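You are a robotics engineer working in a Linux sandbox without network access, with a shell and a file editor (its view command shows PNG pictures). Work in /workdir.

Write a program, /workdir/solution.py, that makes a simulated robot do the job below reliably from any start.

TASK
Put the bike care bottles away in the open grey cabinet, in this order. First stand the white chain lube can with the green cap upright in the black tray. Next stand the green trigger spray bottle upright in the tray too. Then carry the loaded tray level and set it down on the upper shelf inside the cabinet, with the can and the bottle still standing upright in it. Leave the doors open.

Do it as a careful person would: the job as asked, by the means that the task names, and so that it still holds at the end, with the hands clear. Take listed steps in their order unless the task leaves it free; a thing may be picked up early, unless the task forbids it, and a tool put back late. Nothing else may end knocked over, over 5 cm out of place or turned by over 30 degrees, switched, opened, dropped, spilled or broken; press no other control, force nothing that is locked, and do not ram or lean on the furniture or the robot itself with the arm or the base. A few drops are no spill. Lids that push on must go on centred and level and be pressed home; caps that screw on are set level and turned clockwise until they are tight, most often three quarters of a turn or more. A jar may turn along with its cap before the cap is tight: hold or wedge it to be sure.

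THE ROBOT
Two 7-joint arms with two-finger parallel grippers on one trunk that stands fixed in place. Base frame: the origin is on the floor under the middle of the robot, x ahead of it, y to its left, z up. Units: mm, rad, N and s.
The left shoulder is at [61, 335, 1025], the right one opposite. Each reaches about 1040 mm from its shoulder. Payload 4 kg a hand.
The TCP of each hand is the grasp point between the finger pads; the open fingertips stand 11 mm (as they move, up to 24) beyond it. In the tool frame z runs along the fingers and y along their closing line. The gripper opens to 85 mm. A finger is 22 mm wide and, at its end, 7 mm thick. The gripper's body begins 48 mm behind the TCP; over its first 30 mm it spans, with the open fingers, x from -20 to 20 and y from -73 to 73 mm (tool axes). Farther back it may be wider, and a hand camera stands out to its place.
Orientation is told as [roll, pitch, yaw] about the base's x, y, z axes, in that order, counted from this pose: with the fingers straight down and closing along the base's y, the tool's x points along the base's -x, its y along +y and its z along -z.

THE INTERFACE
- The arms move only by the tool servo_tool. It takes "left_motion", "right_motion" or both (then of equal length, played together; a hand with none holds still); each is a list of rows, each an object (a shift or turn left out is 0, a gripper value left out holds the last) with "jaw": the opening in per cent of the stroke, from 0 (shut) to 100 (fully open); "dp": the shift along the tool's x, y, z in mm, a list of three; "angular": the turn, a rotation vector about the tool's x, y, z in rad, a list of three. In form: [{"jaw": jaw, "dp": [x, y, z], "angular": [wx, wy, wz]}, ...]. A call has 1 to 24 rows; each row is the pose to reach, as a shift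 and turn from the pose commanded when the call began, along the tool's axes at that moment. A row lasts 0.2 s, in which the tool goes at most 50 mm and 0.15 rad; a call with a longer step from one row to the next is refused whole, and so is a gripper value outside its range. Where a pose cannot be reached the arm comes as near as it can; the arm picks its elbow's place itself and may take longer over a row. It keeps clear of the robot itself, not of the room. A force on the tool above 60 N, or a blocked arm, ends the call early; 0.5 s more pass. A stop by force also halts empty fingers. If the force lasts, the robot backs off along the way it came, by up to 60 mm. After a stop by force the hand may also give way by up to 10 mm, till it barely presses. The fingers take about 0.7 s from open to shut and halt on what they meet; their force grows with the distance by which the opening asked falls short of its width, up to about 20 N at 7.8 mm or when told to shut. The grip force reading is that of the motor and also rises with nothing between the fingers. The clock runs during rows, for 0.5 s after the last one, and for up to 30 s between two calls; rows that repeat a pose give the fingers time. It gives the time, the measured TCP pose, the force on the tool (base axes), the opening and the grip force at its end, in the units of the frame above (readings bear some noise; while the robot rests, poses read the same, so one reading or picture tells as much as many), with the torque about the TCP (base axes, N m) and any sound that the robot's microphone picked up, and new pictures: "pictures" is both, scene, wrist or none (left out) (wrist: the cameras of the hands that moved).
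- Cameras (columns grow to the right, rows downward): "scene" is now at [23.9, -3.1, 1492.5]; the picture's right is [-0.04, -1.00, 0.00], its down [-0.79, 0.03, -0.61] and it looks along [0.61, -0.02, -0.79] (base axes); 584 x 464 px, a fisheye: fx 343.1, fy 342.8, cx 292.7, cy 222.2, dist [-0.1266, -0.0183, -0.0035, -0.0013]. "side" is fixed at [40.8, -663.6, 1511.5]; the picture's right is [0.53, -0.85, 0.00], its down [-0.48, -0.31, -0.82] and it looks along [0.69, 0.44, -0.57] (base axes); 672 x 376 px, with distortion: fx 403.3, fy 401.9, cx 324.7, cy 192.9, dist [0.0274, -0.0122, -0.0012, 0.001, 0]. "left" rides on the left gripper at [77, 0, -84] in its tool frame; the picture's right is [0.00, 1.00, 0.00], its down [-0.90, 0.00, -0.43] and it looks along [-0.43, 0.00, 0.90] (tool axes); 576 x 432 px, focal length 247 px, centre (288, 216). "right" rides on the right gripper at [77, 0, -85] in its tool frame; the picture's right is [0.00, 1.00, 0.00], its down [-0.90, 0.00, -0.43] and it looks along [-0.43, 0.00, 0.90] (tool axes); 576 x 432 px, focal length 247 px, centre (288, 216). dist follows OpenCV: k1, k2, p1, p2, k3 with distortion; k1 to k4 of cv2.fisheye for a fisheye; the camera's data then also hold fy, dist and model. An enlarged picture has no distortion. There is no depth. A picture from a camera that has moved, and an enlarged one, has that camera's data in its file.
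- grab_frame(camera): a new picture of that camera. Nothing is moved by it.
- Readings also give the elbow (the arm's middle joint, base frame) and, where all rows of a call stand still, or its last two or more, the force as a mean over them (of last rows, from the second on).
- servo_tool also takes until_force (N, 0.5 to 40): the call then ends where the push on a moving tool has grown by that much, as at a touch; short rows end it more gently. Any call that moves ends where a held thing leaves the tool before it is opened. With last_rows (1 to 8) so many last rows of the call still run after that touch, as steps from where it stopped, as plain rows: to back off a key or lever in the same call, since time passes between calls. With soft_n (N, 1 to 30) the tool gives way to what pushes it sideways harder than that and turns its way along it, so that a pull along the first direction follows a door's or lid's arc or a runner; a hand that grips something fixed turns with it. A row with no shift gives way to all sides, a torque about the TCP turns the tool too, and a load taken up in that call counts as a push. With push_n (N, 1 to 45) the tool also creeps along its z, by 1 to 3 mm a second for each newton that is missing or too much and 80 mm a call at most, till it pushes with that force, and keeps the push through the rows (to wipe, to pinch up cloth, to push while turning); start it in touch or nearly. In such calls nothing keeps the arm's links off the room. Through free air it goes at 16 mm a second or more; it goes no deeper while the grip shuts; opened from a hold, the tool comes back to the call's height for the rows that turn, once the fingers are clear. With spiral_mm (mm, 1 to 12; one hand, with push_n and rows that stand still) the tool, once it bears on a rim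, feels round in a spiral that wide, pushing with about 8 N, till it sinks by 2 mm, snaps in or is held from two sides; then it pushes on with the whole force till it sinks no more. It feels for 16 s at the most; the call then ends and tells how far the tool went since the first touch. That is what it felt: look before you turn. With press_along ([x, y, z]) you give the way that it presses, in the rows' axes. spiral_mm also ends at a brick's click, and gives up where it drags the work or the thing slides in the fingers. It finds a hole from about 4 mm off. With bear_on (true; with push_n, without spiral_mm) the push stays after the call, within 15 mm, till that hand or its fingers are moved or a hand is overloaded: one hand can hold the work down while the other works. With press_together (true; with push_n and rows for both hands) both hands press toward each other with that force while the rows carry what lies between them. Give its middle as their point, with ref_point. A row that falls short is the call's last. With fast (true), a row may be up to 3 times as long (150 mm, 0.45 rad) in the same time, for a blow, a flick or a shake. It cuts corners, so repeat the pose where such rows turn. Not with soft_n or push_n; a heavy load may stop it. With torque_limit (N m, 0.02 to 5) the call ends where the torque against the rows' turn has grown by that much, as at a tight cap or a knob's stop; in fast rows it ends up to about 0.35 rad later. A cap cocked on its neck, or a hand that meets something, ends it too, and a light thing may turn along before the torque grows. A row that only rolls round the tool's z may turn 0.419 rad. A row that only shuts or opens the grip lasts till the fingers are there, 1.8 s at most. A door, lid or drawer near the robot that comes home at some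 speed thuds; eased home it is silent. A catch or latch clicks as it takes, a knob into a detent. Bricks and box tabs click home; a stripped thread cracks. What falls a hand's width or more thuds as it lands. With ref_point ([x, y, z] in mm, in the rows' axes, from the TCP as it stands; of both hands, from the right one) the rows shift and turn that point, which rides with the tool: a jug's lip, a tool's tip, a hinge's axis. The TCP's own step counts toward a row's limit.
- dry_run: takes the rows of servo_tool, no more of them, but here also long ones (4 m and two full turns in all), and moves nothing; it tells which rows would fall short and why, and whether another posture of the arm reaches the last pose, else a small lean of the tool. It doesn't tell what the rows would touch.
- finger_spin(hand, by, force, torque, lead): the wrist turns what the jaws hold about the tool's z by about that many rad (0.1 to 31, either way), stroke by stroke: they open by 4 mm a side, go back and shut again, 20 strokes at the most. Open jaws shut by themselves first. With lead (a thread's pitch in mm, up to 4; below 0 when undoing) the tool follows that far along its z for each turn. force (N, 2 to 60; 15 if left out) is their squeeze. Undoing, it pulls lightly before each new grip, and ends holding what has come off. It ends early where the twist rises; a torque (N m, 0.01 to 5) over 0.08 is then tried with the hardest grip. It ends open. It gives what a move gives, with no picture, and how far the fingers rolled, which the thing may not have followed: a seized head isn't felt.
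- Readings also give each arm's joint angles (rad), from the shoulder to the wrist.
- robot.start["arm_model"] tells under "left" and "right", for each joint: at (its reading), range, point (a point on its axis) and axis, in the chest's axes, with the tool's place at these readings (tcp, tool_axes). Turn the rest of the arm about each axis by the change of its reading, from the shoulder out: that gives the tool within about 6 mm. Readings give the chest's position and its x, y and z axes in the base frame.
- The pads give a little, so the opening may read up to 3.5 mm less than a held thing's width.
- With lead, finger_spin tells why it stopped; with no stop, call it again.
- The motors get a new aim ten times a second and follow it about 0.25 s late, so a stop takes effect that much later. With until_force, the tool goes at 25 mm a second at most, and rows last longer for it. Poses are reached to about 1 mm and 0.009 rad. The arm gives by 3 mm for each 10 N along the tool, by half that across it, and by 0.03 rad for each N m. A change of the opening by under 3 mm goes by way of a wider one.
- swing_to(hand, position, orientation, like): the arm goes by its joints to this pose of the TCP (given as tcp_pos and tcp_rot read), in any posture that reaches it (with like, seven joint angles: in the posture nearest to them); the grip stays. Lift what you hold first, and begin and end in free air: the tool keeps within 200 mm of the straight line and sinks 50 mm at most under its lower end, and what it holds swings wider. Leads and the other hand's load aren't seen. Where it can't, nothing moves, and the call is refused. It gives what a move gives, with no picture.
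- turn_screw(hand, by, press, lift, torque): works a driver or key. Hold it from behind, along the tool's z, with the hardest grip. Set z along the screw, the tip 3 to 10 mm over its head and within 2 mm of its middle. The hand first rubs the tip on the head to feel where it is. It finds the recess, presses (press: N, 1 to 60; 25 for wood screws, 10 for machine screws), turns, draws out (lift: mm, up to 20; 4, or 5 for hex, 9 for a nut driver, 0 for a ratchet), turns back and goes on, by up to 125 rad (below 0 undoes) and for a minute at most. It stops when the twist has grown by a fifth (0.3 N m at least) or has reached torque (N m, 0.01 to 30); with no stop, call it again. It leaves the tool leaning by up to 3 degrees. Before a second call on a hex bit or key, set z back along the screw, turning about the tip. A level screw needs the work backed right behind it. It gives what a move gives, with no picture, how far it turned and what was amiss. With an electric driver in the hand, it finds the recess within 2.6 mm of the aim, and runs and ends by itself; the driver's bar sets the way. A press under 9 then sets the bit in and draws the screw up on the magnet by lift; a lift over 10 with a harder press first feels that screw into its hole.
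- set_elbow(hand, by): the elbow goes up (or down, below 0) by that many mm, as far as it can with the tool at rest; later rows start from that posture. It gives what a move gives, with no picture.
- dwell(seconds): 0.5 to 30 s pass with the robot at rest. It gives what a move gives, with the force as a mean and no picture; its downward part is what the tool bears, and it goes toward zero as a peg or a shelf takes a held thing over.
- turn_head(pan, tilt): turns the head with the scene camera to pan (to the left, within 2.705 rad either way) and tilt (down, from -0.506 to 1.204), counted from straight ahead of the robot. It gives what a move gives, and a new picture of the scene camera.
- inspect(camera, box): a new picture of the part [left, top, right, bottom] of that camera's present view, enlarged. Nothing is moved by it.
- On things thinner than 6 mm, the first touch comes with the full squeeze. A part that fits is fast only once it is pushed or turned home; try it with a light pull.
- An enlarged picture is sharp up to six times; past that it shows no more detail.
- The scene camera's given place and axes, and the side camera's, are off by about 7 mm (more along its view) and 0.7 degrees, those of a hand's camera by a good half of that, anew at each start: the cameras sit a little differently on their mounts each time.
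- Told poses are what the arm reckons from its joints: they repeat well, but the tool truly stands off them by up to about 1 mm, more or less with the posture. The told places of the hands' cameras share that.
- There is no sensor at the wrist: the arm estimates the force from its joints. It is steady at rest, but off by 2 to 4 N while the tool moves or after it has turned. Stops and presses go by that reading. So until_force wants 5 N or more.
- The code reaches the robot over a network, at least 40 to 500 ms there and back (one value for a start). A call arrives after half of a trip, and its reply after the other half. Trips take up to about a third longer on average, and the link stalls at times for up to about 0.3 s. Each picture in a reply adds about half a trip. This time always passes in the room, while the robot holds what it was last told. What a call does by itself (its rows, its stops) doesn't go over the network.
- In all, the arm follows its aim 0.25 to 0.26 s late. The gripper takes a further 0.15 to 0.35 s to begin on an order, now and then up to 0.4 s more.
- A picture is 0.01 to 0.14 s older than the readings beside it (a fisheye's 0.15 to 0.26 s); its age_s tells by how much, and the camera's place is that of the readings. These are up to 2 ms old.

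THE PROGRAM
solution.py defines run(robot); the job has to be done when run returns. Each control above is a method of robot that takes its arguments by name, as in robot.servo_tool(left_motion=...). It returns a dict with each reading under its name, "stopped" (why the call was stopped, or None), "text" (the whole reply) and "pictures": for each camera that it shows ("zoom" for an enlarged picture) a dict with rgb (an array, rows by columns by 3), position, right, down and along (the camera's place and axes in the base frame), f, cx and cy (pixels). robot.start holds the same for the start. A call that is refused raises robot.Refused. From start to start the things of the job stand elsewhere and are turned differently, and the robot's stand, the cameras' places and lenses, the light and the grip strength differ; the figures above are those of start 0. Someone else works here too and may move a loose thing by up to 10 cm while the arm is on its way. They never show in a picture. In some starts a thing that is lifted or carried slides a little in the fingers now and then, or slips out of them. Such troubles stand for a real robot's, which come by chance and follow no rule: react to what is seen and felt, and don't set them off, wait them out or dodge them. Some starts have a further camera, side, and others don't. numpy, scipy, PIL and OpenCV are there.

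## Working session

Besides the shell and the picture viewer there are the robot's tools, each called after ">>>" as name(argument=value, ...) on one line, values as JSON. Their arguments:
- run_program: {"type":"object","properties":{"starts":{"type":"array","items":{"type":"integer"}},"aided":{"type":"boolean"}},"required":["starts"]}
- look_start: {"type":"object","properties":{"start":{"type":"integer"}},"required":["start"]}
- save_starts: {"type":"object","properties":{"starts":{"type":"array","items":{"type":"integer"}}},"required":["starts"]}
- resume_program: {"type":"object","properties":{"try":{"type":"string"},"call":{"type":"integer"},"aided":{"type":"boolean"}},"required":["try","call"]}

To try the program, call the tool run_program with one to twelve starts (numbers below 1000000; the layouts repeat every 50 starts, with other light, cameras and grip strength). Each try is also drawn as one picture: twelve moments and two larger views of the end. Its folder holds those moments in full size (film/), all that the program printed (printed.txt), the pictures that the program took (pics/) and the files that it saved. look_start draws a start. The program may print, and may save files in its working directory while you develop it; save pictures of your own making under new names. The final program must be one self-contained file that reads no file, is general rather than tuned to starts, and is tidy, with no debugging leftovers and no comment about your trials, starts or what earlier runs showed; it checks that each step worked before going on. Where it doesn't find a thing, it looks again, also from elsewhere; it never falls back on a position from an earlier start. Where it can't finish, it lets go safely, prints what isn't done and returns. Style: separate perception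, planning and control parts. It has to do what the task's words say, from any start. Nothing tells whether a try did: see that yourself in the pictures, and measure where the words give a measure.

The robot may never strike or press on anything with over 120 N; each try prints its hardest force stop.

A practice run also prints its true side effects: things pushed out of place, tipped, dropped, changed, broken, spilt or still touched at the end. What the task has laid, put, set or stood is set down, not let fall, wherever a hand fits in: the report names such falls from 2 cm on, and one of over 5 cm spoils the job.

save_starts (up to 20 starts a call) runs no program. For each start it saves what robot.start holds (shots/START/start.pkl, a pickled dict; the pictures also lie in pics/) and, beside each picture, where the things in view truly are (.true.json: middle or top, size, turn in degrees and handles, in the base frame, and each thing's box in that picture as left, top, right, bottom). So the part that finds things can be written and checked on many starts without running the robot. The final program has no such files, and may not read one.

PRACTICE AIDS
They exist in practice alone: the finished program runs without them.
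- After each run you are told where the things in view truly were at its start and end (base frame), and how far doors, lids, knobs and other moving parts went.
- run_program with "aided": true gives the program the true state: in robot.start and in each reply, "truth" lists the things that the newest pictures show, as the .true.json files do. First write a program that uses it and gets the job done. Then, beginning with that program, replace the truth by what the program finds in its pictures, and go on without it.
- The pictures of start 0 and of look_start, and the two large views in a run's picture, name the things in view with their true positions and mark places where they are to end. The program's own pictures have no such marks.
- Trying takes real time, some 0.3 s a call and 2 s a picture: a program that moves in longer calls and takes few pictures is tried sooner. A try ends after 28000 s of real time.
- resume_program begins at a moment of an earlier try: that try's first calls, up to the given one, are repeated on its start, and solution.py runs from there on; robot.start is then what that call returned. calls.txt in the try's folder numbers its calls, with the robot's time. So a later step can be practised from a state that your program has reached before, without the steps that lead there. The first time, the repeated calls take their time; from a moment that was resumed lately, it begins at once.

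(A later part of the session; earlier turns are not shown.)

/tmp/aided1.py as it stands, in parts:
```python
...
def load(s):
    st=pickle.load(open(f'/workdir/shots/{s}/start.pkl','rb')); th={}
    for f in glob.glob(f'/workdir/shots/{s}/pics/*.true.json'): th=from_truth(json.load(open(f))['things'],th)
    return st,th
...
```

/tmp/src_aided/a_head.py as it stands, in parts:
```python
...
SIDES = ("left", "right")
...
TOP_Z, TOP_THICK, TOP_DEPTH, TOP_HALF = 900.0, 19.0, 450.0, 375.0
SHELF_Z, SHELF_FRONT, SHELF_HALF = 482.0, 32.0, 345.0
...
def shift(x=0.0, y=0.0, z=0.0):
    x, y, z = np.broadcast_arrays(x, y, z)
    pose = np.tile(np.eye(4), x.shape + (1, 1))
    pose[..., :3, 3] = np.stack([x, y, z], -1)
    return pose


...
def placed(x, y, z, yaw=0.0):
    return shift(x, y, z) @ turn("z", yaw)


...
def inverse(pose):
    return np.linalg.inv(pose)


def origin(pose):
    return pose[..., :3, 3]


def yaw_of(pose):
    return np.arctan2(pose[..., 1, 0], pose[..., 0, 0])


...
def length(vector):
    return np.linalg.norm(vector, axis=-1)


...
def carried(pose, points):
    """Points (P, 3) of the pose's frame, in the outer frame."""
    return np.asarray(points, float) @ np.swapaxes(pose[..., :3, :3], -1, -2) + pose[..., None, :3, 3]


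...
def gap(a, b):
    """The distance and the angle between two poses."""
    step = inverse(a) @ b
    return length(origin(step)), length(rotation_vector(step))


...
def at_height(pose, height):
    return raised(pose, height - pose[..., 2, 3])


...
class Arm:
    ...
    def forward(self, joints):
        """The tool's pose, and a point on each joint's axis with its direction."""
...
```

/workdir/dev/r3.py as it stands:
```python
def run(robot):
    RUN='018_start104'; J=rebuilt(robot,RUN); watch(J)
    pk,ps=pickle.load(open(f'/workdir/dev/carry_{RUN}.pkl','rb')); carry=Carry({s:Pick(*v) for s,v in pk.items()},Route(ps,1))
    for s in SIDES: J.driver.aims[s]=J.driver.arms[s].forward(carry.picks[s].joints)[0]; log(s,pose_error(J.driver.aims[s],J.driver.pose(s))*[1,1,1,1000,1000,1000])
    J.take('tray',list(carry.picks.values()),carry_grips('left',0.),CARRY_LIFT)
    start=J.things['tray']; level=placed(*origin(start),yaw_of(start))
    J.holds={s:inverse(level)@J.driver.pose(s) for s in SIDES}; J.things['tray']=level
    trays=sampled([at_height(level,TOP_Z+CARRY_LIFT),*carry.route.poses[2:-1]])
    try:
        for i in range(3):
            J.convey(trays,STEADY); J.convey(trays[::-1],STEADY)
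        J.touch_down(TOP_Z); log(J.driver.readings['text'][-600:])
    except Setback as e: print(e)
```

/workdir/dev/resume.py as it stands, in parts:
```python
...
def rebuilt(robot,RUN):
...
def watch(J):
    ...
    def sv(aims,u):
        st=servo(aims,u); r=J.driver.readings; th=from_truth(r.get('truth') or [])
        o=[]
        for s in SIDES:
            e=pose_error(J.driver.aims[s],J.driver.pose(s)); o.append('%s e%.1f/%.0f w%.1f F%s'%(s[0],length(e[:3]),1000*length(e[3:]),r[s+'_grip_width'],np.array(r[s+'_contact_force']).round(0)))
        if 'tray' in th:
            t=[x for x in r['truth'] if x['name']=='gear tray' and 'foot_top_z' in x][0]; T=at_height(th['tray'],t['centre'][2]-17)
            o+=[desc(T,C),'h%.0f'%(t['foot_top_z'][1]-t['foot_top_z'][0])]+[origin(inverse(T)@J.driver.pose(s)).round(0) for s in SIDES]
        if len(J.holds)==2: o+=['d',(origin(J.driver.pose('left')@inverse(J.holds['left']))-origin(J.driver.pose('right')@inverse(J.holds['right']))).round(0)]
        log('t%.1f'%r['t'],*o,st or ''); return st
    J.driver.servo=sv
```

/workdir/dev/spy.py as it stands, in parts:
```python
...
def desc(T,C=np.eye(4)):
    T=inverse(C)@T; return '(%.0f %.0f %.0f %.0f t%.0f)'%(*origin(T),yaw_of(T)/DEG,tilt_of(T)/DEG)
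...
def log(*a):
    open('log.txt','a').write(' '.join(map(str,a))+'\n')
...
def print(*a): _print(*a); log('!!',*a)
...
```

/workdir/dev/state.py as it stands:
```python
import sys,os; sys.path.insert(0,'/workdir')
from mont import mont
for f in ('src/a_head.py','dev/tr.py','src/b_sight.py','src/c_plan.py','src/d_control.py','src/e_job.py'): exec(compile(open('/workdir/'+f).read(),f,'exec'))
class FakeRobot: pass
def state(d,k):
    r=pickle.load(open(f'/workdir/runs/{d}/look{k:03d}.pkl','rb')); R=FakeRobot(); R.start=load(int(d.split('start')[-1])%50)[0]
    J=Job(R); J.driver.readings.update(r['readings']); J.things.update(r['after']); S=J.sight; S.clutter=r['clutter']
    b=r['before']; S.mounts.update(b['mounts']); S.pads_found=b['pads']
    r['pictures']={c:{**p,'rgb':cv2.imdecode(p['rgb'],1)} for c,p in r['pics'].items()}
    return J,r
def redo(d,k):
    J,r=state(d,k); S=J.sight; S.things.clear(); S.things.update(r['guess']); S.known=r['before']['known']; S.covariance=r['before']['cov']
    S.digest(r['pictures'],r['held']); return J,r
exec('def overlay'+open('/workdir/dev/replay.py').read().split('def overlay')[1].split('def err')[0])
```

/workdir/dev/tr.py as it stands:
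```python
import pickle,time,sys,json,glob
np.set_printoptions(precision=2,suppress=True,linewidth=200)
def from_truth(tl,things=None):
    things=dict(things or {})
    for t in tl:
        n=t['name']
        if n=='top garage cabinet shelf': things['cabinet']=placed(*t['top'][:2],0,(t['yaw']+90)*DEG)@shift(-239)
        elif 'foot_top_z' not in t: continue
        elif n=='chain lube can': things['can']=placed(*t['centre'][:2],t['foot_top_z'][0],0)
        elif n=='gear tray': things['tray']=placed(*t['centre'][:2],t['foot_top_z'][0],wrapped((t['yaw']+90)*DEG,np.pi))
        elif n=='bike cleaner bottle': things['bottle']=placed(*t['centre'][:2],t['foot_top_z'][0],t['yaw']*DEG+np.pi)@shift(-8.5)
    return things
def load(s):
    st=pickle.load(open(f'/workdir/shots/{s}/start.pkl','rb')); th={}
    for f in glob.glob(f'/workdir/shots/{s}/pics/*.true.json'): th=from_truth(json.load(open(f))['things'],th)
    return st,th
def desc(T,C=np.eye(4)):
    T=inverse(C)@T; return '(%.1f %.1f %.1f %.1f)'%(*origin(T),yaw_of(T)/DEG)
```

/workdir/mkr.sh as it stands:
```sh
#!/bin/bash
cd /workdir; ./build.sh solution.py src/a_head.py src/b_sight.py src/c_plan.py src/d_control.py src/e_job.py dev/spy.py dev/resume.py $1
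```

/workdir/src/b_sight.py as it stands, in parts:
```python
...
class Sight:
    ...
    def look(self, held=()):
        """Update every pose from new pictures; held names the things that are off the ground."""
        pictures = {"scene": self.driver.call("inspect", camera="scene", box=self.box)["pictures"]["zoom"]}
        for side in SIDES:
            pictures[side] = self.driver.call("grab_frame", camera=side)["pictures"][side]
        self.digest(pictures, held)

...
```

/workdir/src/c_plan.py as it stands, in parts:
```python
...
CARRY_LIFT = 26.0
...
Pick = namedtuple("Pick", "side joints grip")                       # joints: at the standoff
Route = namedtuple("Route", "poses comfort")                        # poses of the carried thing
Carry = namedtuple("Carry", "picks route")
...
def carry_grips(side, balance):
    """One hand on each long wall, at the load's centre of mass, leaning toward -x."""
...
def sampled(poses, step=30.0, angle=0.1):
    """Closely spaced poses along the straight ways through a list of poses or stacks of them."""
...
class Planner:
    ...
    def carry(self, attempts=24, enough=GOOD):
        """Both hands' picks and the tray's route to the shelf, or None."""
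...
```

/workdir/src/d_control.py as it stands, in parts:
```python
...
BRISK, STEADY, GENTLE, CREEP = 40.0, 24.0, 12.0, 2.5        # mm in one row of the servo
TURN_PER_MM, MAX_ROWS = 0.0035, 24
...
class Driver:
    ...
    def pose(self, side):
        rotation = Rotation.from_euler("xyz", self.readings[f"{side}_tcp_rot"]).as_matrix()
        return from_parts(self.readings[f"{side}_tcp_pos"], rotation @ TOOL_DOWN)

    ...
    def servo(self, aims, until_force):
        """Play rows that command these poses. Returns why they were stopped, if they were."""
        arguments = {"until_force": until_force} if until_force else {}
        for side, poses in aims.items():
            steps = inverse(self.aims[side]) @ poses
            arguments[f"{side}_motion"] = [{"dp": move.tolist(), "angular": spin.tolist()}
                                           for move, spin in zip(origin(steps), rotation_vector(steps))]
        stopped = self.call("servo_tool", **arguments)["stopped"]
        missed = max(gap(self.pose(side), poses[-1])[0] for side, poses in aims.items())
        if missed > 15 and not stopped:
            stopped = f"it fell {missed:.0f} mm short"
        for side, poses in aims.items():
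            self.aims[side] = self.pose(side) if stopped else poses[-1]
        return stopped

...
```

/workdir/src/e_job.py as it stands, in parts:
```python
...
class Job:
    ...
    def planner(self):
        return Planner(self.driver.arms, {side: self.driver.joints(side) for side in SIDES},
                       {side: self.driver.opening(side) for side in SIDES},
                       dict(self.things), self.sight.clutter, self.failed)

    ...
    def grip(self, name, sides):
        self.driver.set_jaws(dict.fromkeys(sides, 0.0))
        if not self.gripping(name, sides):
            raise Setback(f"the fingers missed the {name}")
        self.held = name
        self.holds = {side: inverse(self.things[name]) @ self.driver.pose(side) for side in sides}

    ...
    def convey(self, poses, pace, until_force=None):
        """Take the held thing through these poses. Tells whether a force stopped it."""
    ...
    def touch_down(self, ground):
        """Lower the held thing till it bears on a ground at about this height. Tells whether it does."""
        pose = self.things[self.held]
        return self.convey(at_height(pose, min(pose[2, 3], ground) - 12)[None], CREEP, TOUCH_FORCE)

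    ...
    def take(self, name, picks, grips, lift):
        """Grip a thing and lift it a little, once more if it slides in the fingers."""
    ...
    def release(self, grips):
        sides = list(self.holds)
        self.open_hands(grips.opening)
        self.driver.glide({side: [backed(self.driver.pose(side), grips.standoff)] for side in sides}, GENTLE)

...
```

```bash
cd /workdir && cat $(ls -d runs/* | tail -1)/log.txt
```

```text
left [-0.25 -0.1  -0.05 -0.79 -2.76 -4.21]
right [ 0.41  0.05 -0.32 -0.94 -2.61  1.82]
> take tray
t171.6 l e0.7/7 w25.5 F[-0.  1. -0.] r e0.6/3 w26.1 F[ 0. -3. -1.] (229 40 900 -24 t0) h34 [-55.  91.  77.] [-50. -91.  79.] 
t173.9 l e0.6/7 w25.5 F[-1.  2. -2.] r e0.1/1 w26.1 F[1. 0. 1.] (229 40 900 -24 t0) h34 [-9. 80. 32.] [ -8. -78.  33.] 
t177.1 l e6.2/26 w6.3 F[ 1.  5. -7.] r e5.4/26 w6.9 F[-1. -4. -4.] (230 42 923 -24 t0) h34 [-9. 83. 31.] [ -7. -84.  31.] d [ 1.  0. -0.] 
  1 t177 0.4s w 6 7 cab(538 -120 -0 0 t0) 0.94 tra*(231 42 924 -24 t0) 0.73 bot*(197 57 928 -25 t0) 0.86 can*(271 22 926 6 t1) 0.73
t182.6 l e5.1/22 w7.2 F[ 3.  7. -7.] r e3.7/25 w5.7 F[-4. -5. -4.] (-107 41 929 -42 t0) h39 [-8. 82. 32.] [ -7. -84.  30.] d [-1.  0.  3.] 
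t186.9 l e5.3/25 w8.1 F[ 1.  7. -6.] r e4.7/20 w4.8 F[-5. -5. -1.] (-134 40 619 -43 t0) h46 [-8. 82. 35.] [ -9. -85.  36.] d [ 1.  1. -1.] 
   stopped servo_tool stopped in row 18 (right hand): the held thing left the tool; the commanded pose is now the measured one
t191.4 l e0.0/0 w8.4 F[ 1.  3. -8.] r e0.0/0 w0.0 F[-1. -2. -1.] (134 33 494 -14 t0) h59 [-9. 81. 44.] [  7. -76.  50.] d [-5. -8. -8.] stopped in row 18 (right hand): the held thing left the tool; the commanded pose is now the measured one
!! a move ended early (stopped in row 18 (right hand): the held thing left the tool; the commanded pose is now the measured one)
```

```bash
cd /workdir && python - <<'E'
s=open('dev/resume.py').read()
s=s.replace("        if len(J.holds)==2:","""            cs={x['name']:np.array(x['centre']) for x in r['truth'] if 'foot_top_z' in x and length(np.array(x['centre'])-origin(T))<250}
            if 'lid' in cs: o+=['lid',carried(inverse(T),[cs['lid']])[0].round(0)]
        if len(J.holds)==2:""")
open('dev/resume.py','w').write(s)
s=open('dev/r3.py').read()
s=s.replace("        for i in range(3):\n            J.convey(trays,STEADY); J.convey(trays[::-1],STEADY)\n        J.touch_down(TOP_Z);","        global MAX_ROWS; MAX_ROWS=5\n        J.convey(trays,STEADY)\n        J.touch_down(SHELF_Z);")
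open('dev/r3.py','w').write(s)
E
./mkr.sh dev/r3.py
```

```text
(no output)
```

>>> resume_program(try="018_start104", call=124, aided=true)

```text
start 104: the program ran to its end; ended at 223 s after 38 calls; force stops 0; side effects: gear tray is still touched; picture: runs/025_start104/film.png
truly, at the start (base frame, mm): chain lube can middle [789.0, 120.0, 981.0], turned -48.0 degrees; gear tray top [767.0, -80.0, 903.0], turned -114.0 degrees; bike cleaner bottle middle [812.0, -321.0, 1012.0], turned -157.0 degrees; gear tray middle [767.0, -80.0, 917.0], turned -114.0 degrees; top garage cabinet shelf top [777.0, -120.0, 482.0], turned -90.0 degrees; lid middle [789.0, 120.0, 1053.0], turned -48.0 degrees
truly, at the end (base frame, mm): chain lube can middle [728.0, -94.0, 567.0], turned -28.0 degrees; gear tray top [682.0, -85.0, 485.0], turned -100.0 degrees; bike cleaner bottle middle [654.0, -80.0, 598.0], turned 170.0 degrees; gear tray middle [682.0, -85.0, 499.0], turned -100.0 degrees; top garage cabinet shelf top [777.0, -120.0, 482.0], turned -90.0 degrees; lid middle [728.0, -94.0, 639.0], turned -28.0 degrees; funnel middle [836.0, 56.0, 544.0], turned -96.0 degrees; bike cleaner bottle trigger middle [684.0, -85.0, 666.0], turned to -0.0 degrees (shut 0.0, open 20.0); masking tape middle [826.0, -224.0, 494.0], turned -88.0 degrees; left garage cabinet door middle [369.0, 266.0, 470.0], turned to 105.0 degrees (shut 0.0, open 105.0)
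truly, parts that move: bike cleaner bottle trigger turns from 0 (shut) to 20 (open) degrees: -0 at the start, -0 to -0 on the way, -0 at the end; left garage cabinet door turns from 0 (shut) to 105 (open) degrees: 105 at the start, 105 to 105 on the way, 105 at the end; right garage cabinet door turns from 0 (shut) to 105 (open) degrees: 105 at the start, 105 to 105 on the way, 105 at the end
   slid tray 6 look 1
The tray slid in the fingers; gripping it again.
```

```bash
cd /workdir && cat $(ls -d runs/* | tail -1)/log.txt
```

```text
left [-0.29 -0.34 -0.01 -0.79 -2.76 -4.21]
right [ 0.37 -0.03 -0.47 -0.94 -2.61  1.82]
> take tray
t171.6 l e0.6/7 w25.5 F[ 0.  1. -0.] r e0.4/3 w26.1 F[-1. -2. -0.] (229 40 900 -24 t0) h34 [-55.  91.  77.] [-50. -91.  79.] lid [ 46.  -0. 157.] 
t173.9 l e0.3/4 w25.5 F[-1.  2. -2.] r e0.4/3 w26.1 F[ 0. -0.  0.] (229 40 900 -24 t0) h34 [-9. 80. 32.] [ -8. -78.  32.] lid [ 46.  -0. 157.] 
t177.1 l e5.2/29 w6.3 F[ 1.  5. -5.] r e7.4/25 w6.0 F[-2. -5. -6.] (228 42 920 -22 t0) h36 [-4. 84. 36.] [ -9. -84.  32.] lid [ 46.   0. 157.] d [2. 1. 5.] 
  1 t177 0.4s w 6 6 cab(538 -120 -0 0 t0) 0.94 tra*(230 42 919 -22 t0) 0.73 bot*(195 56 925 -23 t1) 0.87 can*(272 22 922 6 t2) 0.73
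!!    slid tray 6 look 1
!! The tray slid in the fingers; gripping it again.
t181.8 l e0.0/0 w5.7 F[-1.  2.  0.] r e0.0/0 w5.7 F[ 0. -0. -1.] (228 42 900 -23 t0) h34 [-4. 84. 36.] [ -8. -84.  32.] lid [ 47.   0. 157.] d [ 2. -0.  1.] stopped in row 14 (left hand): the force on the tool changed by as much as was asked; the commanded pose now lies on the row's line, as far along as the tool got
  2 t183 0.4s w 26 26 cab(538 -120 -0 0 t0) 0.94 tra(228 44 900 -24 t0) 0.83 bot(194 59 904 -25 t0) 0.86 can(269 25 904 7 t0) 0.76
t185.9 l e0.6/10 w26.1 F[0. 2. 1.] r e0.5/14 w26.1 F[-1.  2. -1.] (227 43 900 -24 t0) h34 [-9. 79. 31.] [ -9. -78.  32.] lid [ 46.  -0. 157.] 
t189.0 l e7.3/9 w6.3 F[ 1.  5. -4.] r e5.7/10 w7.2 F[-1. -2. -4.] (227 45 922 -24 t0) h35 [-8. 83. 31.] [ -7. -83.  32.] lid [ 47.   0. 157.] d [ 0. -0. -0.] 
  3 t189 0.4s w 6 7 cab(538 -120 -0 0 t0) 0.94 tra*(228 45 923 -24 t0) 0.71 bot*(194 60 927 -25 t0) 0.86 can*(269 25 926 7 t1) 0.74
t192.0 l e4.7/13 w6.9 F[ 2.  4. -5.] r e6.5/8 w6.9 F[-3. -3. -3.] (163 43 927 -27 t0) h36 [-9. 83. 32.] [ -7. -84.  30.] lid [ 46.  -2. 157.] d [-2.  1.  2.] 
t193.7 l e5.3/8 w6.3 F[3. 4. 1.] r e6.4/9 w6.3 F[-4. -2. -6.] (93 44 925 -30 t0) h37 [-4. 83. 36.] [ -7. -84.  32.] lid [ 44.  -1. 158.] d [1. 0. 6.] 
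t195.4 l e5.5/8 w6.9 F[2. 4. 1.] r e6.2/12 w5.7 F[-5. -3. -5.] (24 44 924 -33 t0) h39 [-3. 83. 38.] [ -6. -84.  34.] lid [ 45.  -3. 158.] d [-0.  2.  5.] 
t197.2 l e6.6/8 w7.5 F[4. 2. 3.] r e6.3/3 w4.8 F[-5. -3. -4.] (-43 44 922 -36 t0) h46 [-3. 83. 40.] [ -6. -85.  36.] lid [ 43.  -7. 158.] d [-2.  4.  4.] 
t198.9 l e7.2/9 w7.5 F[ 5.  3. -3.] r e6.6/6 w4.8 F[-5. -1. -3.] (-111 44 922 -40 t0) h46 [-4. 83. 40.] [ -5. -86.  36.] lid [ 43.  -7. 158.] d [-2.  4.  5.] 
t200.6 l e7.5/7 w7.5 F[ 4.  2. -3.] r e6.1/10 w4.8 F[-5. -2. -5.] (-158 43 899 -42 t0) h47 [-3. 84. 40.] [ -5. -85.  36.] lid [ 42.  -6. 158.] d [-2.  4.  5.] 
t202.3 l e7.3/9 w7.2 F[ 3.  4. -3.] r e6.0/9 w4.8 F[-5. -3. -5.] (-157 43 827 -43 t0) h48 [-5. 83. 40.] [ -5. -85.  36.] lid [ 42.  -6. 158.] d [-2.  4.  5.] 
t204.0 l e7.3/11 w7.2 F[ 4.  6. -4.] r e5.8/5 w4.5 F[-6. -4. -2.] (-139 44 757 -43 t0) h51 [-4. 83. 41.] [ -4. -86.  38.] lid [ 41.  -8. 159.] d [-1.  4.  3.] 
t205.7 l e7.3/11 w7.2 F[ 6.  6. -4.] r e5.8/7 w4.5 F[-7. -5. -4.] (-139 44 685 -43 t0) h52 [-4. 83. 41.] [ -4. -86.  39.] lid [ 40.  -8. 159.] d [-1.  4.  2.] 
t207.5 l e7.3/16 w6.9 F[ 5.  5. -4.] r e5.7/10 w4.5 F[-8. -5. -5.] (-136 44 615 -42 t0) h52 [-3. 83. 41.] [ -5. -86.  39.] lid [ 40.  -8. 159.] d [-0.  4.  2.] 
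t209.2 l e7.5/13 w6.9 F[ 3.  8. -7.] r e5.7/8 w4.5 F[-3. -6. -4.] (-98 41 571 -28 t0) h53 [-4. 84. 40.] [ -5. -86.  38.] lid [ 39.  -8. 159.] d [-0.  4.  2.] 
t210.9 l e6.7/10 w6.9 F[ 2.  9. -4.] r e6.4/9 w4.5 F[-3. -7. -4.] (-59 37 526 -14 t0) h54 [-4. 83. 40.] [ -6. -86.  39.] lid [ 37.  -7. 159.] d [-1.  3.  1.] 
t212.6 l e7.5/14 w6.9 F[ 3. 10. -5.] r e5.4/4 w4.8 F[-2. -8. -4.] (-1 36 507 -9 t0) h53 [-5. 84. 40.] [ -5. -85.  40.] lid [ 36.  -5. 160.] d [-1.  3. -0.] 
t214.3 l e6.9/12 w6.3 F[ 3.  9. -5.] r e6.5/7 w4.8 F[-3. -8. -4.] (70 36 503 -9 t0) h53 [-5. 83. 40.] [ -5. -86.  40.] lid [ 37.  -6. 160.] d [-1.  3.  1.] 
t216.0 l e7.1/9 w5.7 F[ 2. 10. -3.] r e7.3/7 w4.8 F[-2. -9. -5.] (142 35 498 -9 t0) h51 [-4. 85. 42.] [ -5. -86.  41.] lid [ 37.  -3. 160.] d [-0.  4.  1.] 
t217.7 l e7.0/9 w5.7 F[ 2. 10. -4.] r e7.4/8 w5.1 F[ -2. -10.  -5.] (142 35 491 -9 t0) h51 [-4. 85. 43.] [ -6. -85.  42.] lid [ 36.  -2. 160.] d [-0.  3.  2.] 
t219.3 l e7.4/12 w5.7 F[ 1. 11. -3.] r e6.7/11 w5.1 F[ -3. -10.   0.] (143 36 487 -9 t0) h43 [-5. 84. 41.] [ -6. -86.  42.] lid [ 40.  -2. 158.] d [-0.  3. -0.] 
t221.0 l e7.2/10 w5.7 F[ 2. 11.  0.] r e7.1/10 w5.1 F[ -2. -10.   1.] (143 36 482 -9 t0) h34 [-4. 84. 41.] [ -5. -86.  42.] lid [ 47.  -2. 157.] d [-1.  3. -0.] 
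t222.6 l e0.0/0 w5.1 F[-0. -1. -3.] r e0.0/0 w5.1 F[-1. -2. -2.] (144 35 482 -10 t0) h34 [-5. 84. 41.] [ -5. -86.  42.] lid [ 47.  -1. 157.] d [ 1.  3. -1.] stopped in row 4 (right hand): the force on the tool changed by as much as was asked; the commanded pose now lies on the row's line, as far along as the tool got
, 0.16, -0.14]
right_grip_width: 5.1
right_finger_force: 17.5
right_joint angles: [0.367, 1.468, 0.028, 1.669, -0.253, -0.724, -0.316]
right_elbow: [453.1, -185.2, 1067.9]
left joints allow a turn about the tool's z of: [3.84, -4.712]
right joints allow a turn about the tool's z of: [4.538, -3.665]
chest position: [0.1, -0.0, 1024.9]
chest axes: [[1.0, 0.0, -0.0001], [0.0, 1.0, 0.0], [0.0001, 0.0, 1.0]]
head pan, tilt: [-0.168, 0.735]
stopped in row 4 (right hand): the force on the tool changed by as much as was asked; the commanded pose now lies on the row's line, as far along as the tool got
```

```bash
cd /workdir && for s in 100 101 102; do grep -B3 "> take tray" runs/018_start$s/log.txt | tail -4 | cut -c1-150;  grep -A6 "> take tray" runs/018_start$s/log.txt | tail -6 | cut -c1-170; grep "carry " runs/018_start$s/log.txt | tail -1; grep -n swing_to runs/018_start$s/calls.txt | tail -1; done
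```

```text
 24 t190 2.3s w 26 26 cab(538 -119 -0 -0 t0) 0.90 tra(99 -29 900 19 t0) 0.59 bot(64 -41 904 20 t0) 0.74 can(143 -13 904 5 t0) 0.84
 25 t195 2.7s w 26 26 cab(538 -119 -0 -0 t0) 0.90 tra(100 -27 900 20 t0) 0.62 bot(65 -41 904 20 t0) 0.77 can(144 -13 904 5 t0) 0.84
 26 t200 3.0s w 26 26 cab(538 -119 -0 -0 t0) 0.87 tra(100 -27 900 20 t0) 0.62 bot(65 -42 904 20 t0) 0.75 can(144 -13 904 5 t0) 0.87
> take tray
 27 t211 0.4s w 6 7 cab(538 -119 -0 -0 t0) 0.93 tra*(100 -28 924 19 t1) 0.82 bot*(65 -41 928 18 t1) 0.71 can*(144 -12 926 5 t1) 0.82
> release
> withdraw
 28 t230 0.2s w 26 26 cab(538 -119 -0 -0 t0) 0.91 tra(145 34 482 -12 t0) 0.69 bot(107 41 486 -14 t0) 0.60 can(190 25 486 -25 t0) 0.54
 29 t235 0.2s w 26 26 cab(538 -119 -0 -0 t0) 0.89 tra(144 34 482 -12 t0) 0.71 bot(108 41 486 -13 t0) 0.70 can(191 27 486 -25 t0) 0.63
!! The loaded tray stands on the upper shelf.
   carry 7.8s ('0.72', '(146 35 482 -10 t0)')
132:132 200.5 s swing_to
 29 t245 0.2s w 26 26 cab(539 -119 -0 0 t0) 0.93 tra(105 61 900 2 t0) 0.87 bot(68 61 904 -176 t0) 0.84 can(152 65 904 2 t0) 0.87
 30 t248 0.2s w 26 26 cab(539 -119 -0 0 t0) 0.92 tra(105 61 900 2 t0) 0.82 bot(68 61 904 -176 t0) 0.84 can(152 65 904 2 t0) 0.88
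 31 t252 0.2s w 26 26 cab(539 -119 -0 0 t0) 0.91 tra(105 61 900 2 t0) 0.80 bot(68 61 904 -176 t0) 0.85 can(152 65 904 2 t0) 0.90
> take tray
 32 t262 0.4s w 6 6 cab(539 -119 -0 0 t0) 0.94 tra*(107 60 923 2 t1) 0.87 bot*(69 61 929 -176 t1) 0.80 can*(153 65 927 2 t1) 0.84
> release
> withdraw
 33 t283 0.2s w 26 26 cab(539 -119 -0 0 t0) 0.94 tra(129 9 482 -1 t0) 0.76 bot(93 12 486 -177 t0) 0.57 can(174 11 486 -1 t0) 0.57
 34 t290 0.2s w 26 26 cab(539 -119 -0 0 t0) 0.89 tra(130 10 482 -1 t0) 0.72 bot(92 11 486 -178 t0) 0.61 can(174 10 486 -1 t0) 0.62
!! The loaded tray stands on the upper shelf.
   carry 6.7s ('0.73', '(133 5 482 0 t0)')
159:159 252.2 s swing_to
 30 t230 0.2s w 26 26 cab(539 -119 -0 0 t0) 0.93 tra(203 101 901 29 t0) 0.71 bot(169 85 905 -149 t0) 0.80 can(245 122 904 -1 t0) 0.84
 31 t235 0.2s w 26 26 cab(539 -119 -0 0 t0) 0.94 tra(203 102 901 29 t0) 0.70 bot(171 85 905 -150 t0) 0.76 can(245 122 904 -1 t0) 0.84
 32 t238 0.2s w 26 26 cab(539 -119 -0 0 t0) 0.94 tra(203 101 901 30 t0) 0.75 bot(171 84 905 -151 t0) 0.81 can(246 122 904 -1 t0) 0.88
> take tray
 33 t247 0.3s w 6 7 cab(539 -119 -0 0 t0) 0.94 tra*(202 101 926 29 t1) 0.75 bot*(170 85 929 -149 t1) 0.84 can*(245 122 928 -1 t1) 0.77
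> release
> withdraw
 34 t268 0.2s w 26 26 cab(539 -119 -0 0 t0) 0.93 tra(143 19 482 -11 t0) 0.73 bot(108 28 487 170 t0) 0.58 can(189 10 487 -38 t0) 0.61
 35 t273 0.2s w 26 26 cab(539 -119 -0 0 t0) 0.89 tra(142 18 483 -10 t0) 0.75 bot(108 28 486 170 t0) 0.67 can(190 11 487 -38 t0) 0.68
!! The loaded tray stands on the upper shelf.
   carry 1.9s ('0.86', '(146 20 482 -10 t0)')
169:169 237.8 s swing_to
```

```bash
cd /workdir && cat > /tmp/pre.py <<'E'
import sys; sys.path.insert(0,'/workdir')
exec(open('/workdir/dev/state.py').read())
RUN=sys.argv[1]; L=open(f'/workdir/runs/{RUN}/log.txt').read().split('\n'); i=max(i for i,l in enumerate(L) if l.startswith('> carry_tray')); k=int(L[i-1].split()[0])
J,r=state(RUN,k); J.sight.clutter=state(RUN,k+1)[1]['clutter']; J.failed+=[[]]*sum('Setback' in l for l in L[:i]); carry=J.planner().carry()
print(k,[desc(p,J.things['cabinet']) for p in carry.route.poses],[p.grip[:3,2] for p in carry.picks.values()])
pickle.dump(({s:tuple(v) for s,v in carry.picks.items()},carry.route.poses),open(f'/workdir/dev/carry_{RUN}.pkl','wb'))
E
python /tmp/pre.py 018_start101; python /tmp/pre.py 018_start102
cat > dev/r3.py <<'E'
def run(robot):
    RUN='018_start101'; J=rebuilt(robot,RUN); watch(J)
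    pk,ps=pickle.load(open(f'/workdir/dev/carry_{RUN}.pkl','rb')); carry=Carry({s:Pick(*v) for s,v in pk.items()},Route(ps,1))
    for s in SIDES: J.driver.aims[s]=J.driver.arms[s].forward(carry.picks[s].joints)[0]
    for dy in (0,5):
        log('variant',dy); g=carry_grips('left',0.)
        picks=[p._replace(grip=shift(0,dy*np.sign(p.grip[1,3]))@p.grip) for p in carry.picks.values()]
        J.take('tray',picks,g,CARRY_LIFT)
        start=J.things['tray']; level=placed(*origin(start),yaw_of(start))
        J.holds={s:inverse(level)@J.driver.pose(s) for s in SIDES}; J.things['tray']=level
        trays=sampled([at_height(level,TOP_Z+CARRY_LIFT),*carry.route.poses[2:-1]])
        J.convey(trays,STEADY); J.convey(trays[::-1],STEADY)
        J.touch_down(TOP_Z); J.release(g); J.sight.look()
E
./mkr.sh dev/r3.py
```

```text
25 ['(104.9 60.1 899.8 1.5)', '(104.9 60.1 925.8 1.5)', '(-154.2 -20.0 926.0 45.0)', '(-154.2 -20.0 825.0 45.0)', '(-136.2 -20.0 785.0 45.0)', '(-136.2 -20.0 625.0 45.0)', '(-40.0 5.0 516.0 0.0)', '(133.0 5.0 508.0 0.0)', '(133.0 5.0 482.0 0.0)'] [array([ 0.59, -0.2 , -0.79]), array([ 0.64,  0.19, -0.74])]
26 ['(204.4 100.0 900.5 29.4)', '(204.4 100.0 926.5 29.4)', '(-154.2 -20.0 926.0 45.0)', '(-154.2 -20.0 825.0 45.0)', '(-136.2 -20.0 785.0 45.0)', '(-136.2 -20.0 625.0 45.0)', '(-40.0 5.0 516.0 -0.0)', '(133.0 5.0 508.0 -0.0)', '(133.0 5.0 482.0 -0.0)'] [array([ 0.59, -0.2 , -0.79]), array([ 0.64,  0.19, -0.74])]
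```

>>> resume_program(try="018_start101", call=162, aided=true)

```text
start 101: the program ran to its end; ended at 340 s after 35 calls; force stops 0; side effects: none; picture: runs/026_start101/film.png
truly, at the start (base frame, mm): chain lube can middle [658.0, 191.0, 981.0], turned -57.0 degrees; gear tray top [717.0, -33.0, 903.0], turned 32.0 degrees; bike cleaner bottle middle [761.0, -310.0, 1012.0], turned -58.0 degrees; gear tray middle [717.0, -33.0, 917.0], turned 32.0 degrees; top garage cabinet shelf top [777.0, -120.0, 482.0], turned -90.0 degrees; bike cleaner bottle trigger middle [745.0, -284.0, 1080.0], turned to -0.0 degrees (shut 0.0, open 20.0)
truly, at the end (base frame, mm): chain lube can middle [674.0, -52.0, 985.0], turned -53.0 degrees; gear tray top [636.0, -60.0, 903.0], turned 94.0 degrees; bike cleaner bottle middle [589.0, -60.0, 1016.0], turned 4.0 degrees; gear tray middle [636.0, -60.0, 917.0], turned 94.0 degrees; top garage cabinet shelf top [777.0, -120.0, 482.0], turned -90.0 degrees; bike cleaner bottle trigger middle [559.0, -62.0, 1084.0], turned to -0.0 degrees (shut 0.0, open 20.0); lid middle [674.0, -52.0, 1057.0], turned -53.0 degrees
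truly, parts that move: bike cleaner bottle trigger turns from 0 (shut) to 20 (open) degrees: -0 at the start, -0 to -0 on the way, -0 at the end; right garage cabinet door turns from 0 (shut) to 105 (open) degrees: 105 at the start, 105 to 105 on the way, 105 at the end; left garage cabinet door turns from 0 (shut) to 105 (open) degrees: 105 at the start, 105 to 105 on the way, 105 at the end
   slid tray 5 look 3
```

```bash
cd /workdir && cut -c1-175 $(ls -d runs/* | tail -1)/log.txt
```

```text
variant 0
> take tray
t257.0 l e0.7/3 w26.0 F[ 1. -1.  1.] r e0.6/5 w26.4 F[-1. -1. -1.] (103 59 900 2 t0) h34 [-44.  94.  83.] [-48. -90.  80.] lid [ 48.   4. 157.] 
t259.5 l e0.4/3 w26.0 F[ 1. -1.  2.] r e0.5/5 w26.4 F[-2.  0. -1.] (103 59 900 2 t0) h34 [-5. 81. 32.] [ -6. -78.  32.] lid [ 48.   4. 157.] 
t263.0 l e5.7/42 w6.0 F[-0.  2. -4.] r e4.5/42 w6.0 F[-1. -3. -7.] (103 61 924 2 t0) h35 [-5. 83. 30.] [ -6. -84.  31.] lid [ 47.   5. 156.] d [-0.  0. -0.] 
  1 t263 0.4s w 6 6 cab(539 -119 -0 0 t0) 0.93 tra*(104 61 924 2 t0) 0.88 bot*(68 62 928 -176 t0) 0.80 can*(152 65 926 2 t1) 0.82
t270.8 l e2.6/45 w5.2 F[-0.  3. -1.] r e7.3/55 w6.4 F[-0. -5. -5.] (-135 -23 748 45 t0) h43 [-4. 84. 29.] [ -6. -83.  34.] lid [ 45.  10. 158.] d [-0. -0. -3.] 
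t276.5 l e3.3/42 w6.4 F[-0.  4. -4.] r e4.7/42 w5.6 F[-2. -4. -6.] (131 4 511 -0 t0) h38 [-5. 83. 32.] [ -6. -84.  31.] lid [ 45.   4. 158.] d [-1.  0.  2.] 
t282.2 l e1.4/35 w5.6 F[-4.  4. -4.] r e7.3/48 w6.0 F[ 2. -5. -7.] (-136 -23 742 45 t0) h45 [-4. 83. 30.] [ -7. -83.  34.] lid [ 42.   7. 159.] d [ 0.  0. -2.] 
t287.9 l e3.6/43 w5.2 F[-1.  2. -5.] r e4.9/43 w6.0 F[-0. -4. -5.] (103 60 925 1 t0) h45 [-4. 84. 31.] [ -5. -83.  33.] lid [ 41.   6. 159.] d [ 2.  0. -1.] 
t291.3 l e0.0/0 w4.8 F[-2. -2. -3.] r e0.0/0 w4.8 F[ 1.  2. -6.] (104 60 905 1 t0) h45 [-5. 83. 32.] [ -6. -84.  32.] lid [ 39.   5. 160.] d [2. 2. 0.] stopped in row 12 (righ
> release
t295.5 l e2.6/27 w26.0 F[ 1.  1. -1.] r e1.3/33 w26.0 F[ 1.  1. -1.] (102 59 900 3 t0) h34 [-40.  98.  87.] [-49. -93.  86.] lid [ 38.   5. 157.] 
  2 t296 0.3s w 26 26 cab(539 -119 -0 0 t0) 0.92 tra(103 61 900 3 t0) 0.82 bot(66 61 904 -175 t0) 0.79 can(140 66 904 3 t0) 0.91
variant 5
> take tray
t298.9 l e2.8/28 w26.0 F[0. 0. 0.] r e1.4/29 w26.0 F[2. 0. 0.] (102 59 900 3 t0) h34 [-43. 100.  84.] [-49. -95.  80.] lid [ 38.   5. 157.] 
t301.4 l e1.1/26 w26.0 F[-3. -1.  2.] r e1.1/31 w26.0 F[-1. -0.  0.] (102 59 900 3 t0) h34 [-6. 84. 33.] [ -8. -80.  32.] lid [ 38.   5. 157.] 
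t305.0 l e4.4/22 w7.2 F[ 4. -1. -2.] r e4.5/7 w5.2 F[-3.  2. -7.] (97 61 923 4 t0) h36 [ 1. 84. 33.] [ -7. -83.  31.] lid [ 38.   4. 157.] d [0. 0. 1.] 
  3 t305 0.3s w 7 5 cab(539 -119 -0 0 t0) 0.93 tra*(102 61 919 4 t1) 0.88 bot*(68 62 921 -173 t1) 0.73 can*(139 66 925 3 t0) 0.76
!!    slid tray 5 look 3
t312.8 l e4.0/30 w6.4 F[ 5.  3. -4.] r e4.1/21 w4.8 F[-3. -1. -3.] (-139 -22 750 45 t0) h42 [ 1. 83. 33.] [ -7. -83.  30.] lid [ 35.   3. 158.] d [-1. -1.  0.] 
t318.5 l e5.9/31 w6.4 F[ 3. 12. -4.] r e6.8/13 w4.4 F[ -4. -10.  -5.] (128 7 511 -0 t0) h45 [ 2. 83. 33.] [ -6. -84.  30.] lid [ 34.   2. 158.] d [-1.  1.  1.] 
t324.2 l e4.7/27 w6.4 F[ 4.  1. -6.] r e4.5/6 w4.8 F[-4. -1. -6.] (-139 -23 745 45 t0) h44 [ 2. 84. 33.] [ -7. -83.  31.] lid [ 33.   4. 158.] d [-0.  0.  0.] 
t329.9 l e4.2/22 w6.4 F[ 3. -4. -3.] r e2.0/11 w5.6 F[-6.  1. -6.] (97 60 933 4 t0) h44 [ 1. 84. 32.] [ -5. -84.  33.] lid [ 32.   6. 158.] d [-0. -0. -3.] 
t333.7 l e0.0/0 w5.2 F[5. 1. 2.] r e0.0/0 w4.8 F[-1.  2. -2.] (97 60 904 4 t0) h43 [ 1. 84. 32.] [ -7. -83.  33.] lid [ 31.   6. 159.] d [ 2.  1. -2.] stopped in row 15 (left 
> release
t338.5 l e2.3/34 w26.0 F[ 2.  1. -1.] r e1.4/42 w26.0 F[ 2.  2. -1.] (97 59 900 4 t0) h34 [-37.  99.  88.] [-48. -92.  87.] lid [ 38.   5. 157.] 
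  4 t338 0.3s w 26 26 cab(539 -119 -0 0 t0) 0.92 tra(98 61 900 4 t0) 0.81 bot(59 61 904 -175 t0) 0.82 can(135 67 904 3 t0) 0.90
```

```bash
cd /workdir && python - <<'E'
s=open('src/d_control.py').read()
s=s.replace('''        for side, poses in aims.items():
            self.aims[side] = self.pose(side) if stopped else poses[-1]
        return stopped
''','''        for side, poses in aims.items():
            if not stopped:
                self.aims[side] = poses[-1]
            elif "row's line" in stopped:                   # the command stays on its way, where the tool has got to
                way = sampled([self.aims[side], *poses], 0.5)
                self.aims[side] = way[gap(way, self.pose(side))[0].argmin()]
            else:
                self.aims[side] = self.pose(side)
        return stopped
''')
open('src/d_control.py','w').write(s)
s=open('dev/r3.py').read()
s=s.replace("for dy in (0,5):","for dx,dy in ((-8,0),(-16,0),(-8,4)):").replace("log('variant',dy)","log('variant',dx,dy)").replace("shift(0,dy*","shift(dx,dy*").replace("J.touch_down(TOP_Z);","J.convey(at_height(J.things['tray'],TOP_Z-12)[None],CREEP,12.);")
open('dev/r3.py','w').write(s)
s=open('dev/resume.py').read()
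s=s.replace("log('t%.1f'%r['t'],*o,st or '')","log('t%.1f'%r['t'],*o,(st or '')[:40])")
open('dev/resume.py','w').write(s)
E
./mkr.sh dev/r3.py
```

```text
(no output)
```

>>> resume_program(try="018_start101", call=162, aided=true)

```text
start 101: the program crashed; ended at 363 s after 44 calls; force stops 0; side effects: gear tray is still touched; picture: runs/027_start101/film.png
truly, at the start (base frame, mm): chain lube can middle [658.0, 191.0, 981.0], turned -57.0 degrees; gear tray top [717.0, -33.0, 903.0], turned 32.0 degrees; bike cleaner bottle middle [761.0, -310.0, 1012.0], turned -58.0 degrees; gear tray middle [717.0, -33.0, 917.0], turned 32.0 degrees; top garage cabinet shelf top [777.0, -120.0, 482.0], turned -90.0 degrees; bike cleaner bottle trigger middle [745.0, -284.0, 1080.0], turned to -0.0 degrees (shut 0.0, open 20.0)
truly, at the end (base frame, mm): chain lube can middle [700.0, -109.0, 603.0], turned -57.0 degrees; gear tray top [655.0, -115.0, 520.0], turned 88.0 degrees; bike cleaner bottle middle [608.0, -108.0, 632.0], turned 0.0 degrees; gear tray middle [654.0, -115.0, 534.0], turned 88.0 degrees; top garage cabinet shelf top [777.0, -120.0, 482.0], turned -90.0 degrees; lid middle [698.0, -108.0, 675.0], turned -57.0 degrees; bike cleaner bottle trigger middle [575.0, -107.0, 699.0], turned to -0.0 degrees (shut 0.0, open 20.0); masking tape middle [826.0, -224.0, 494.0], turned -88.0 degrees; funnel middle [836.0, 104.0, 544.0], turned -96.0 degrees; left garage cabinet door middle [369.0, 265.0, 470.0], turned to 105.0 degrees (shut 0.0, open 105.0); right garage cabinet door middle [369.0, -506.0, 470.0], turned to 105.0 degrees (shut 0.0, open 105.0)
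truly, parts that move: bike cleaner bottle trigger turns from 0 (shut) to 20 (open) degrees: -0 at the start, -0 to -0 on the way, -0 at the end; right garage cabinet door turns from 0 (shut) to 105 (open) degrees: 105 at the start, 105 to 105 on the way, 105 at the end; left garage cabinet door turns from 0 (shut) to 105 (open) degrees: 105 at the start, 105 to 105 on the way, 105 at the end
Traceback (most recent call last):
  File "solution.py", line 1828, in run
    J.convey(trays,STEADY); J.convey(trays[::-1],STEADY)
    ~~~~~~~~^^^^^^^^^^^^^^
  File "solution.py", line 1592, in convey
    return self.driver.glide({side: poses @ hold for side, hold in self.holds.items()}, pace, until_force)
           ~~~~~~~~~~~~~~~~~^^^^^^^^^^^^^^^^^^^^^^^^^^^^^^^^^^^^^^^^^^^^^^^^^^^^^^^^^^^^^^^^^^^^^^^^^^^^^^
  File "solution.py", line 1392, in glide
    raise Setback(f"a move ended early ({stopped})")
<run_path>.Setback: a move ended early (it fell 19 mm short)
```

```bash
cd /workdir && grep -v "cab(" $(ls -d runs/* | tail -1)/log.txt | cut -c1-150
```

```text
variant -8 0
> take tray
t256.9 l e0.4/4 w26.0 F[ 1. -1.  1.] r e0.3/4 w26.4 F[ 0. -1. -2.] (103 59 900 2 t0) h34 [-51.  94.  83.] [-56. -90.  80.] lid [ 48.   4. 157.] 
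t259.4 l e0.5/4 w26.0 F[ 1. -1.  2.] r e0.3/5 w26.4 F[-2.  0. -0.] (103 59 900 2 t0) h34 [-13.  80.  32.] [-14. -78.  32.] lid [ 48.   4. 157.] 
t263.0 l e5.8/42 w6.0 F[ 0.  2. -4.] r e5.2/40 w6.4 F[ 0. -3. -8.] (103 60 924 2 t0) h36 [-13.  84.  30.] [-14. -83.  32.] lid [ 48.   5. 157.] d [-0.
t270.6 l e4.0/45 w5.2 F[-1.  3.  1.] r e6.4/48 w6.4 F[ 1. -4. -5.] (-138 -23 751 45 t0) h41 [-13.  83.  28.] [-14. -83.  34.] lid [ 46.   8. 158.] d [
t276.4 l e5.2/45 w5.6 F[ 0.  5. -3.] r e4.3/44 w6.0 F[-2. -4. -8.] (128 6 513 -0 t0) h38 [-13.  84.  30.] [-13. -84.  32.] lid [ 46.   6. 157.] d [-1.
t282.1 l e3.2/38 w5.6 F[-3.  4. -4.] r e6.9/48 w6.4 F[ 3. -5. -7.] (-137 -24 745 45 t0) h43 [-14.  84.  28.] [-15. -83.  33.] lid [ 44.   7. 158.] d [
t287.8 l e4.8/44 w5.2 F[-2.  2. -6.] r e5.1/41 w6.4 F[-0. -4. -5.] (104 59 928 1 t0) h42 [-14.  84.  30.] [-14. -83.  32.] lid [ 42.   5. 159.] d [ 3.
t292.2 l e4.4/74 w4.8 F[ 0. -2.  0.] r e4.8/71 w5.2 F[-0.  0. -2.] (105 59 900 2 t0) h34 [-13.  84.  31.] [-15. -83.  32.] lid [ 47.   4. 157.] d [0. 
> release
t296.4 l e4.1/42 w26.0 F[ 1. -2. -1.] r e2.2/44 w26.0 F[ 0.  0. -2.] (104 59 900 3 t0) h34 [-48.  95.  83.] [-56. -89.  81.] lid [ 48.   3. 157.] 
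variant -16 0
> take tray
t299.8 l e3.7/44 w26.0 F[0. 1. 1.] r e2.2/43 w26.0 F[ 1. -2. -0.] (104 59 900 3 t0) h34 [-60.  92.  85.] [-66. -91.  80.] lid [ 48.   3. 157.] 
t302.3 l e4.9/43 w26.0 F[-1. -1.  2.] r e3.8/44 w26.0 F[ 0. -2. -0.] (104 59 900 3 t0) h34 [-22.  82.  30.] [-23. -80.  31.] lid [ 48.   3. 157.] 
t305.8 l e6.9/90 w6.8 F[ 2. -2. -4.] r e7.8/78 w5.2 F[-3. -1. -6.] (100 59 924 5 t0) h37 [-14.  84.  30.] [-23. -83.  30.] lid [ 49.   4. 157.] d [0. 
t313.6 l e4.9/86 w5.2 F[-3.  5. -0.] r e10.5/83 w6.4 F[ 4. -9. -6.] (-140 -26 751 44 t0) h40 [-15.  83.  27.] [-24. -83.  32.] lid [ 45.   8. 157.] d 
t319.3 l e9.5/74 w6.8 F[ -1. -10.  -5.] r e12.9/66 w6.4 F[-2. 12. -4.] (118 8 513 -1 t0) h37 [-15.  83.  30.] [-23. -84.  31.] lid [ 47.   4. 158.] d 
t325.0 l e7.6/92 w4.8 F[-4.  7. -3.] r e9.8/79 w5.6 F[ 5. -8. -7.] (-133 -20 739 44 t0) h41 [-15.  83.  28.] [-23. -83.  33.] lid [ 45.   8. 158.] d [
t330.8 l e8.5/90 w6.4 F[ 3.  1. -5.] r e6.4/77 w4.4 F[-4. -3. -2.] (110 59 928 5 t0) h42 [-15.  83.  32.] [-24. -83.  30.] lid [ 44.   1. 158.] d [1. 
t335.4 l e8.9/123 w4.8 F[ 3. -2. -6.] r e5.3/93 w4.8 F[-1.  1. -0.] (110 59 900 5 t0) h34 [-15.  83.  30.] [-23. -83.  31.] lid [ 48.   6. 157.] d [ 0
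> release
t340.1 l e7.0/89 w26.0 F[ 2.  0. -3.] r e1.6/70 w26.0 F[ 2.  1. -2.] (110 58 900 6 t0) h34 [-49.  89.  84.] [-65. -86.  81.] lid [ 48.   5. 157.] 
variant -8 4
> take tray
t343.6 l e5.6/90 w26.0 F[ 2. -3. -2.] r e1.8/74 w26.0 F[ 1.  1. -0.] (110 58 900 6 t0) h34 [-53.  96.  84.] [-57. -95.  81.] lid [ 48.   5. 157.] 
t346.1 l e8.6/91 w26.0 F[ 0. -2. -1.] r e5.1/76 w26.0 F[1. 1. 1.] (110 58 900 6 t0) h34 [-14.  89.  31.] [-17. -87.  30.] lid [ 48.   5. 157.] 
t349.7 l e5.9/118 w6.4 F[ 3. -7. -7.] r e4.3/99 w6.4 F[-1.  8. -8.] (110 58 922 6 t0) h35 [-15.  84.  32.] [-17. -83.  31.] lid [ 47.   6. 156.] d [ 0
t357.3 l e5.0/114 w4.4 F[-4.  5. -1.] r e14.9/109 w8.0 F[ 6. -5. -7.] (-136 -29 760 44 t0) h51 [-16.  84.  26.] [-17. -83.  35.] lid [ 42.  13. 157.] 
t363.1 l e0.0/0 w6.0 F[ -3. -29.  -6.] r e0.0/0 w8.0 F[ 3. 30. -6.] (115 4 517 -2 t0) h42 [-16.  84.  31.] [-15. -83.  32.] lid [ 43.   8. 158.] d [ 3
```

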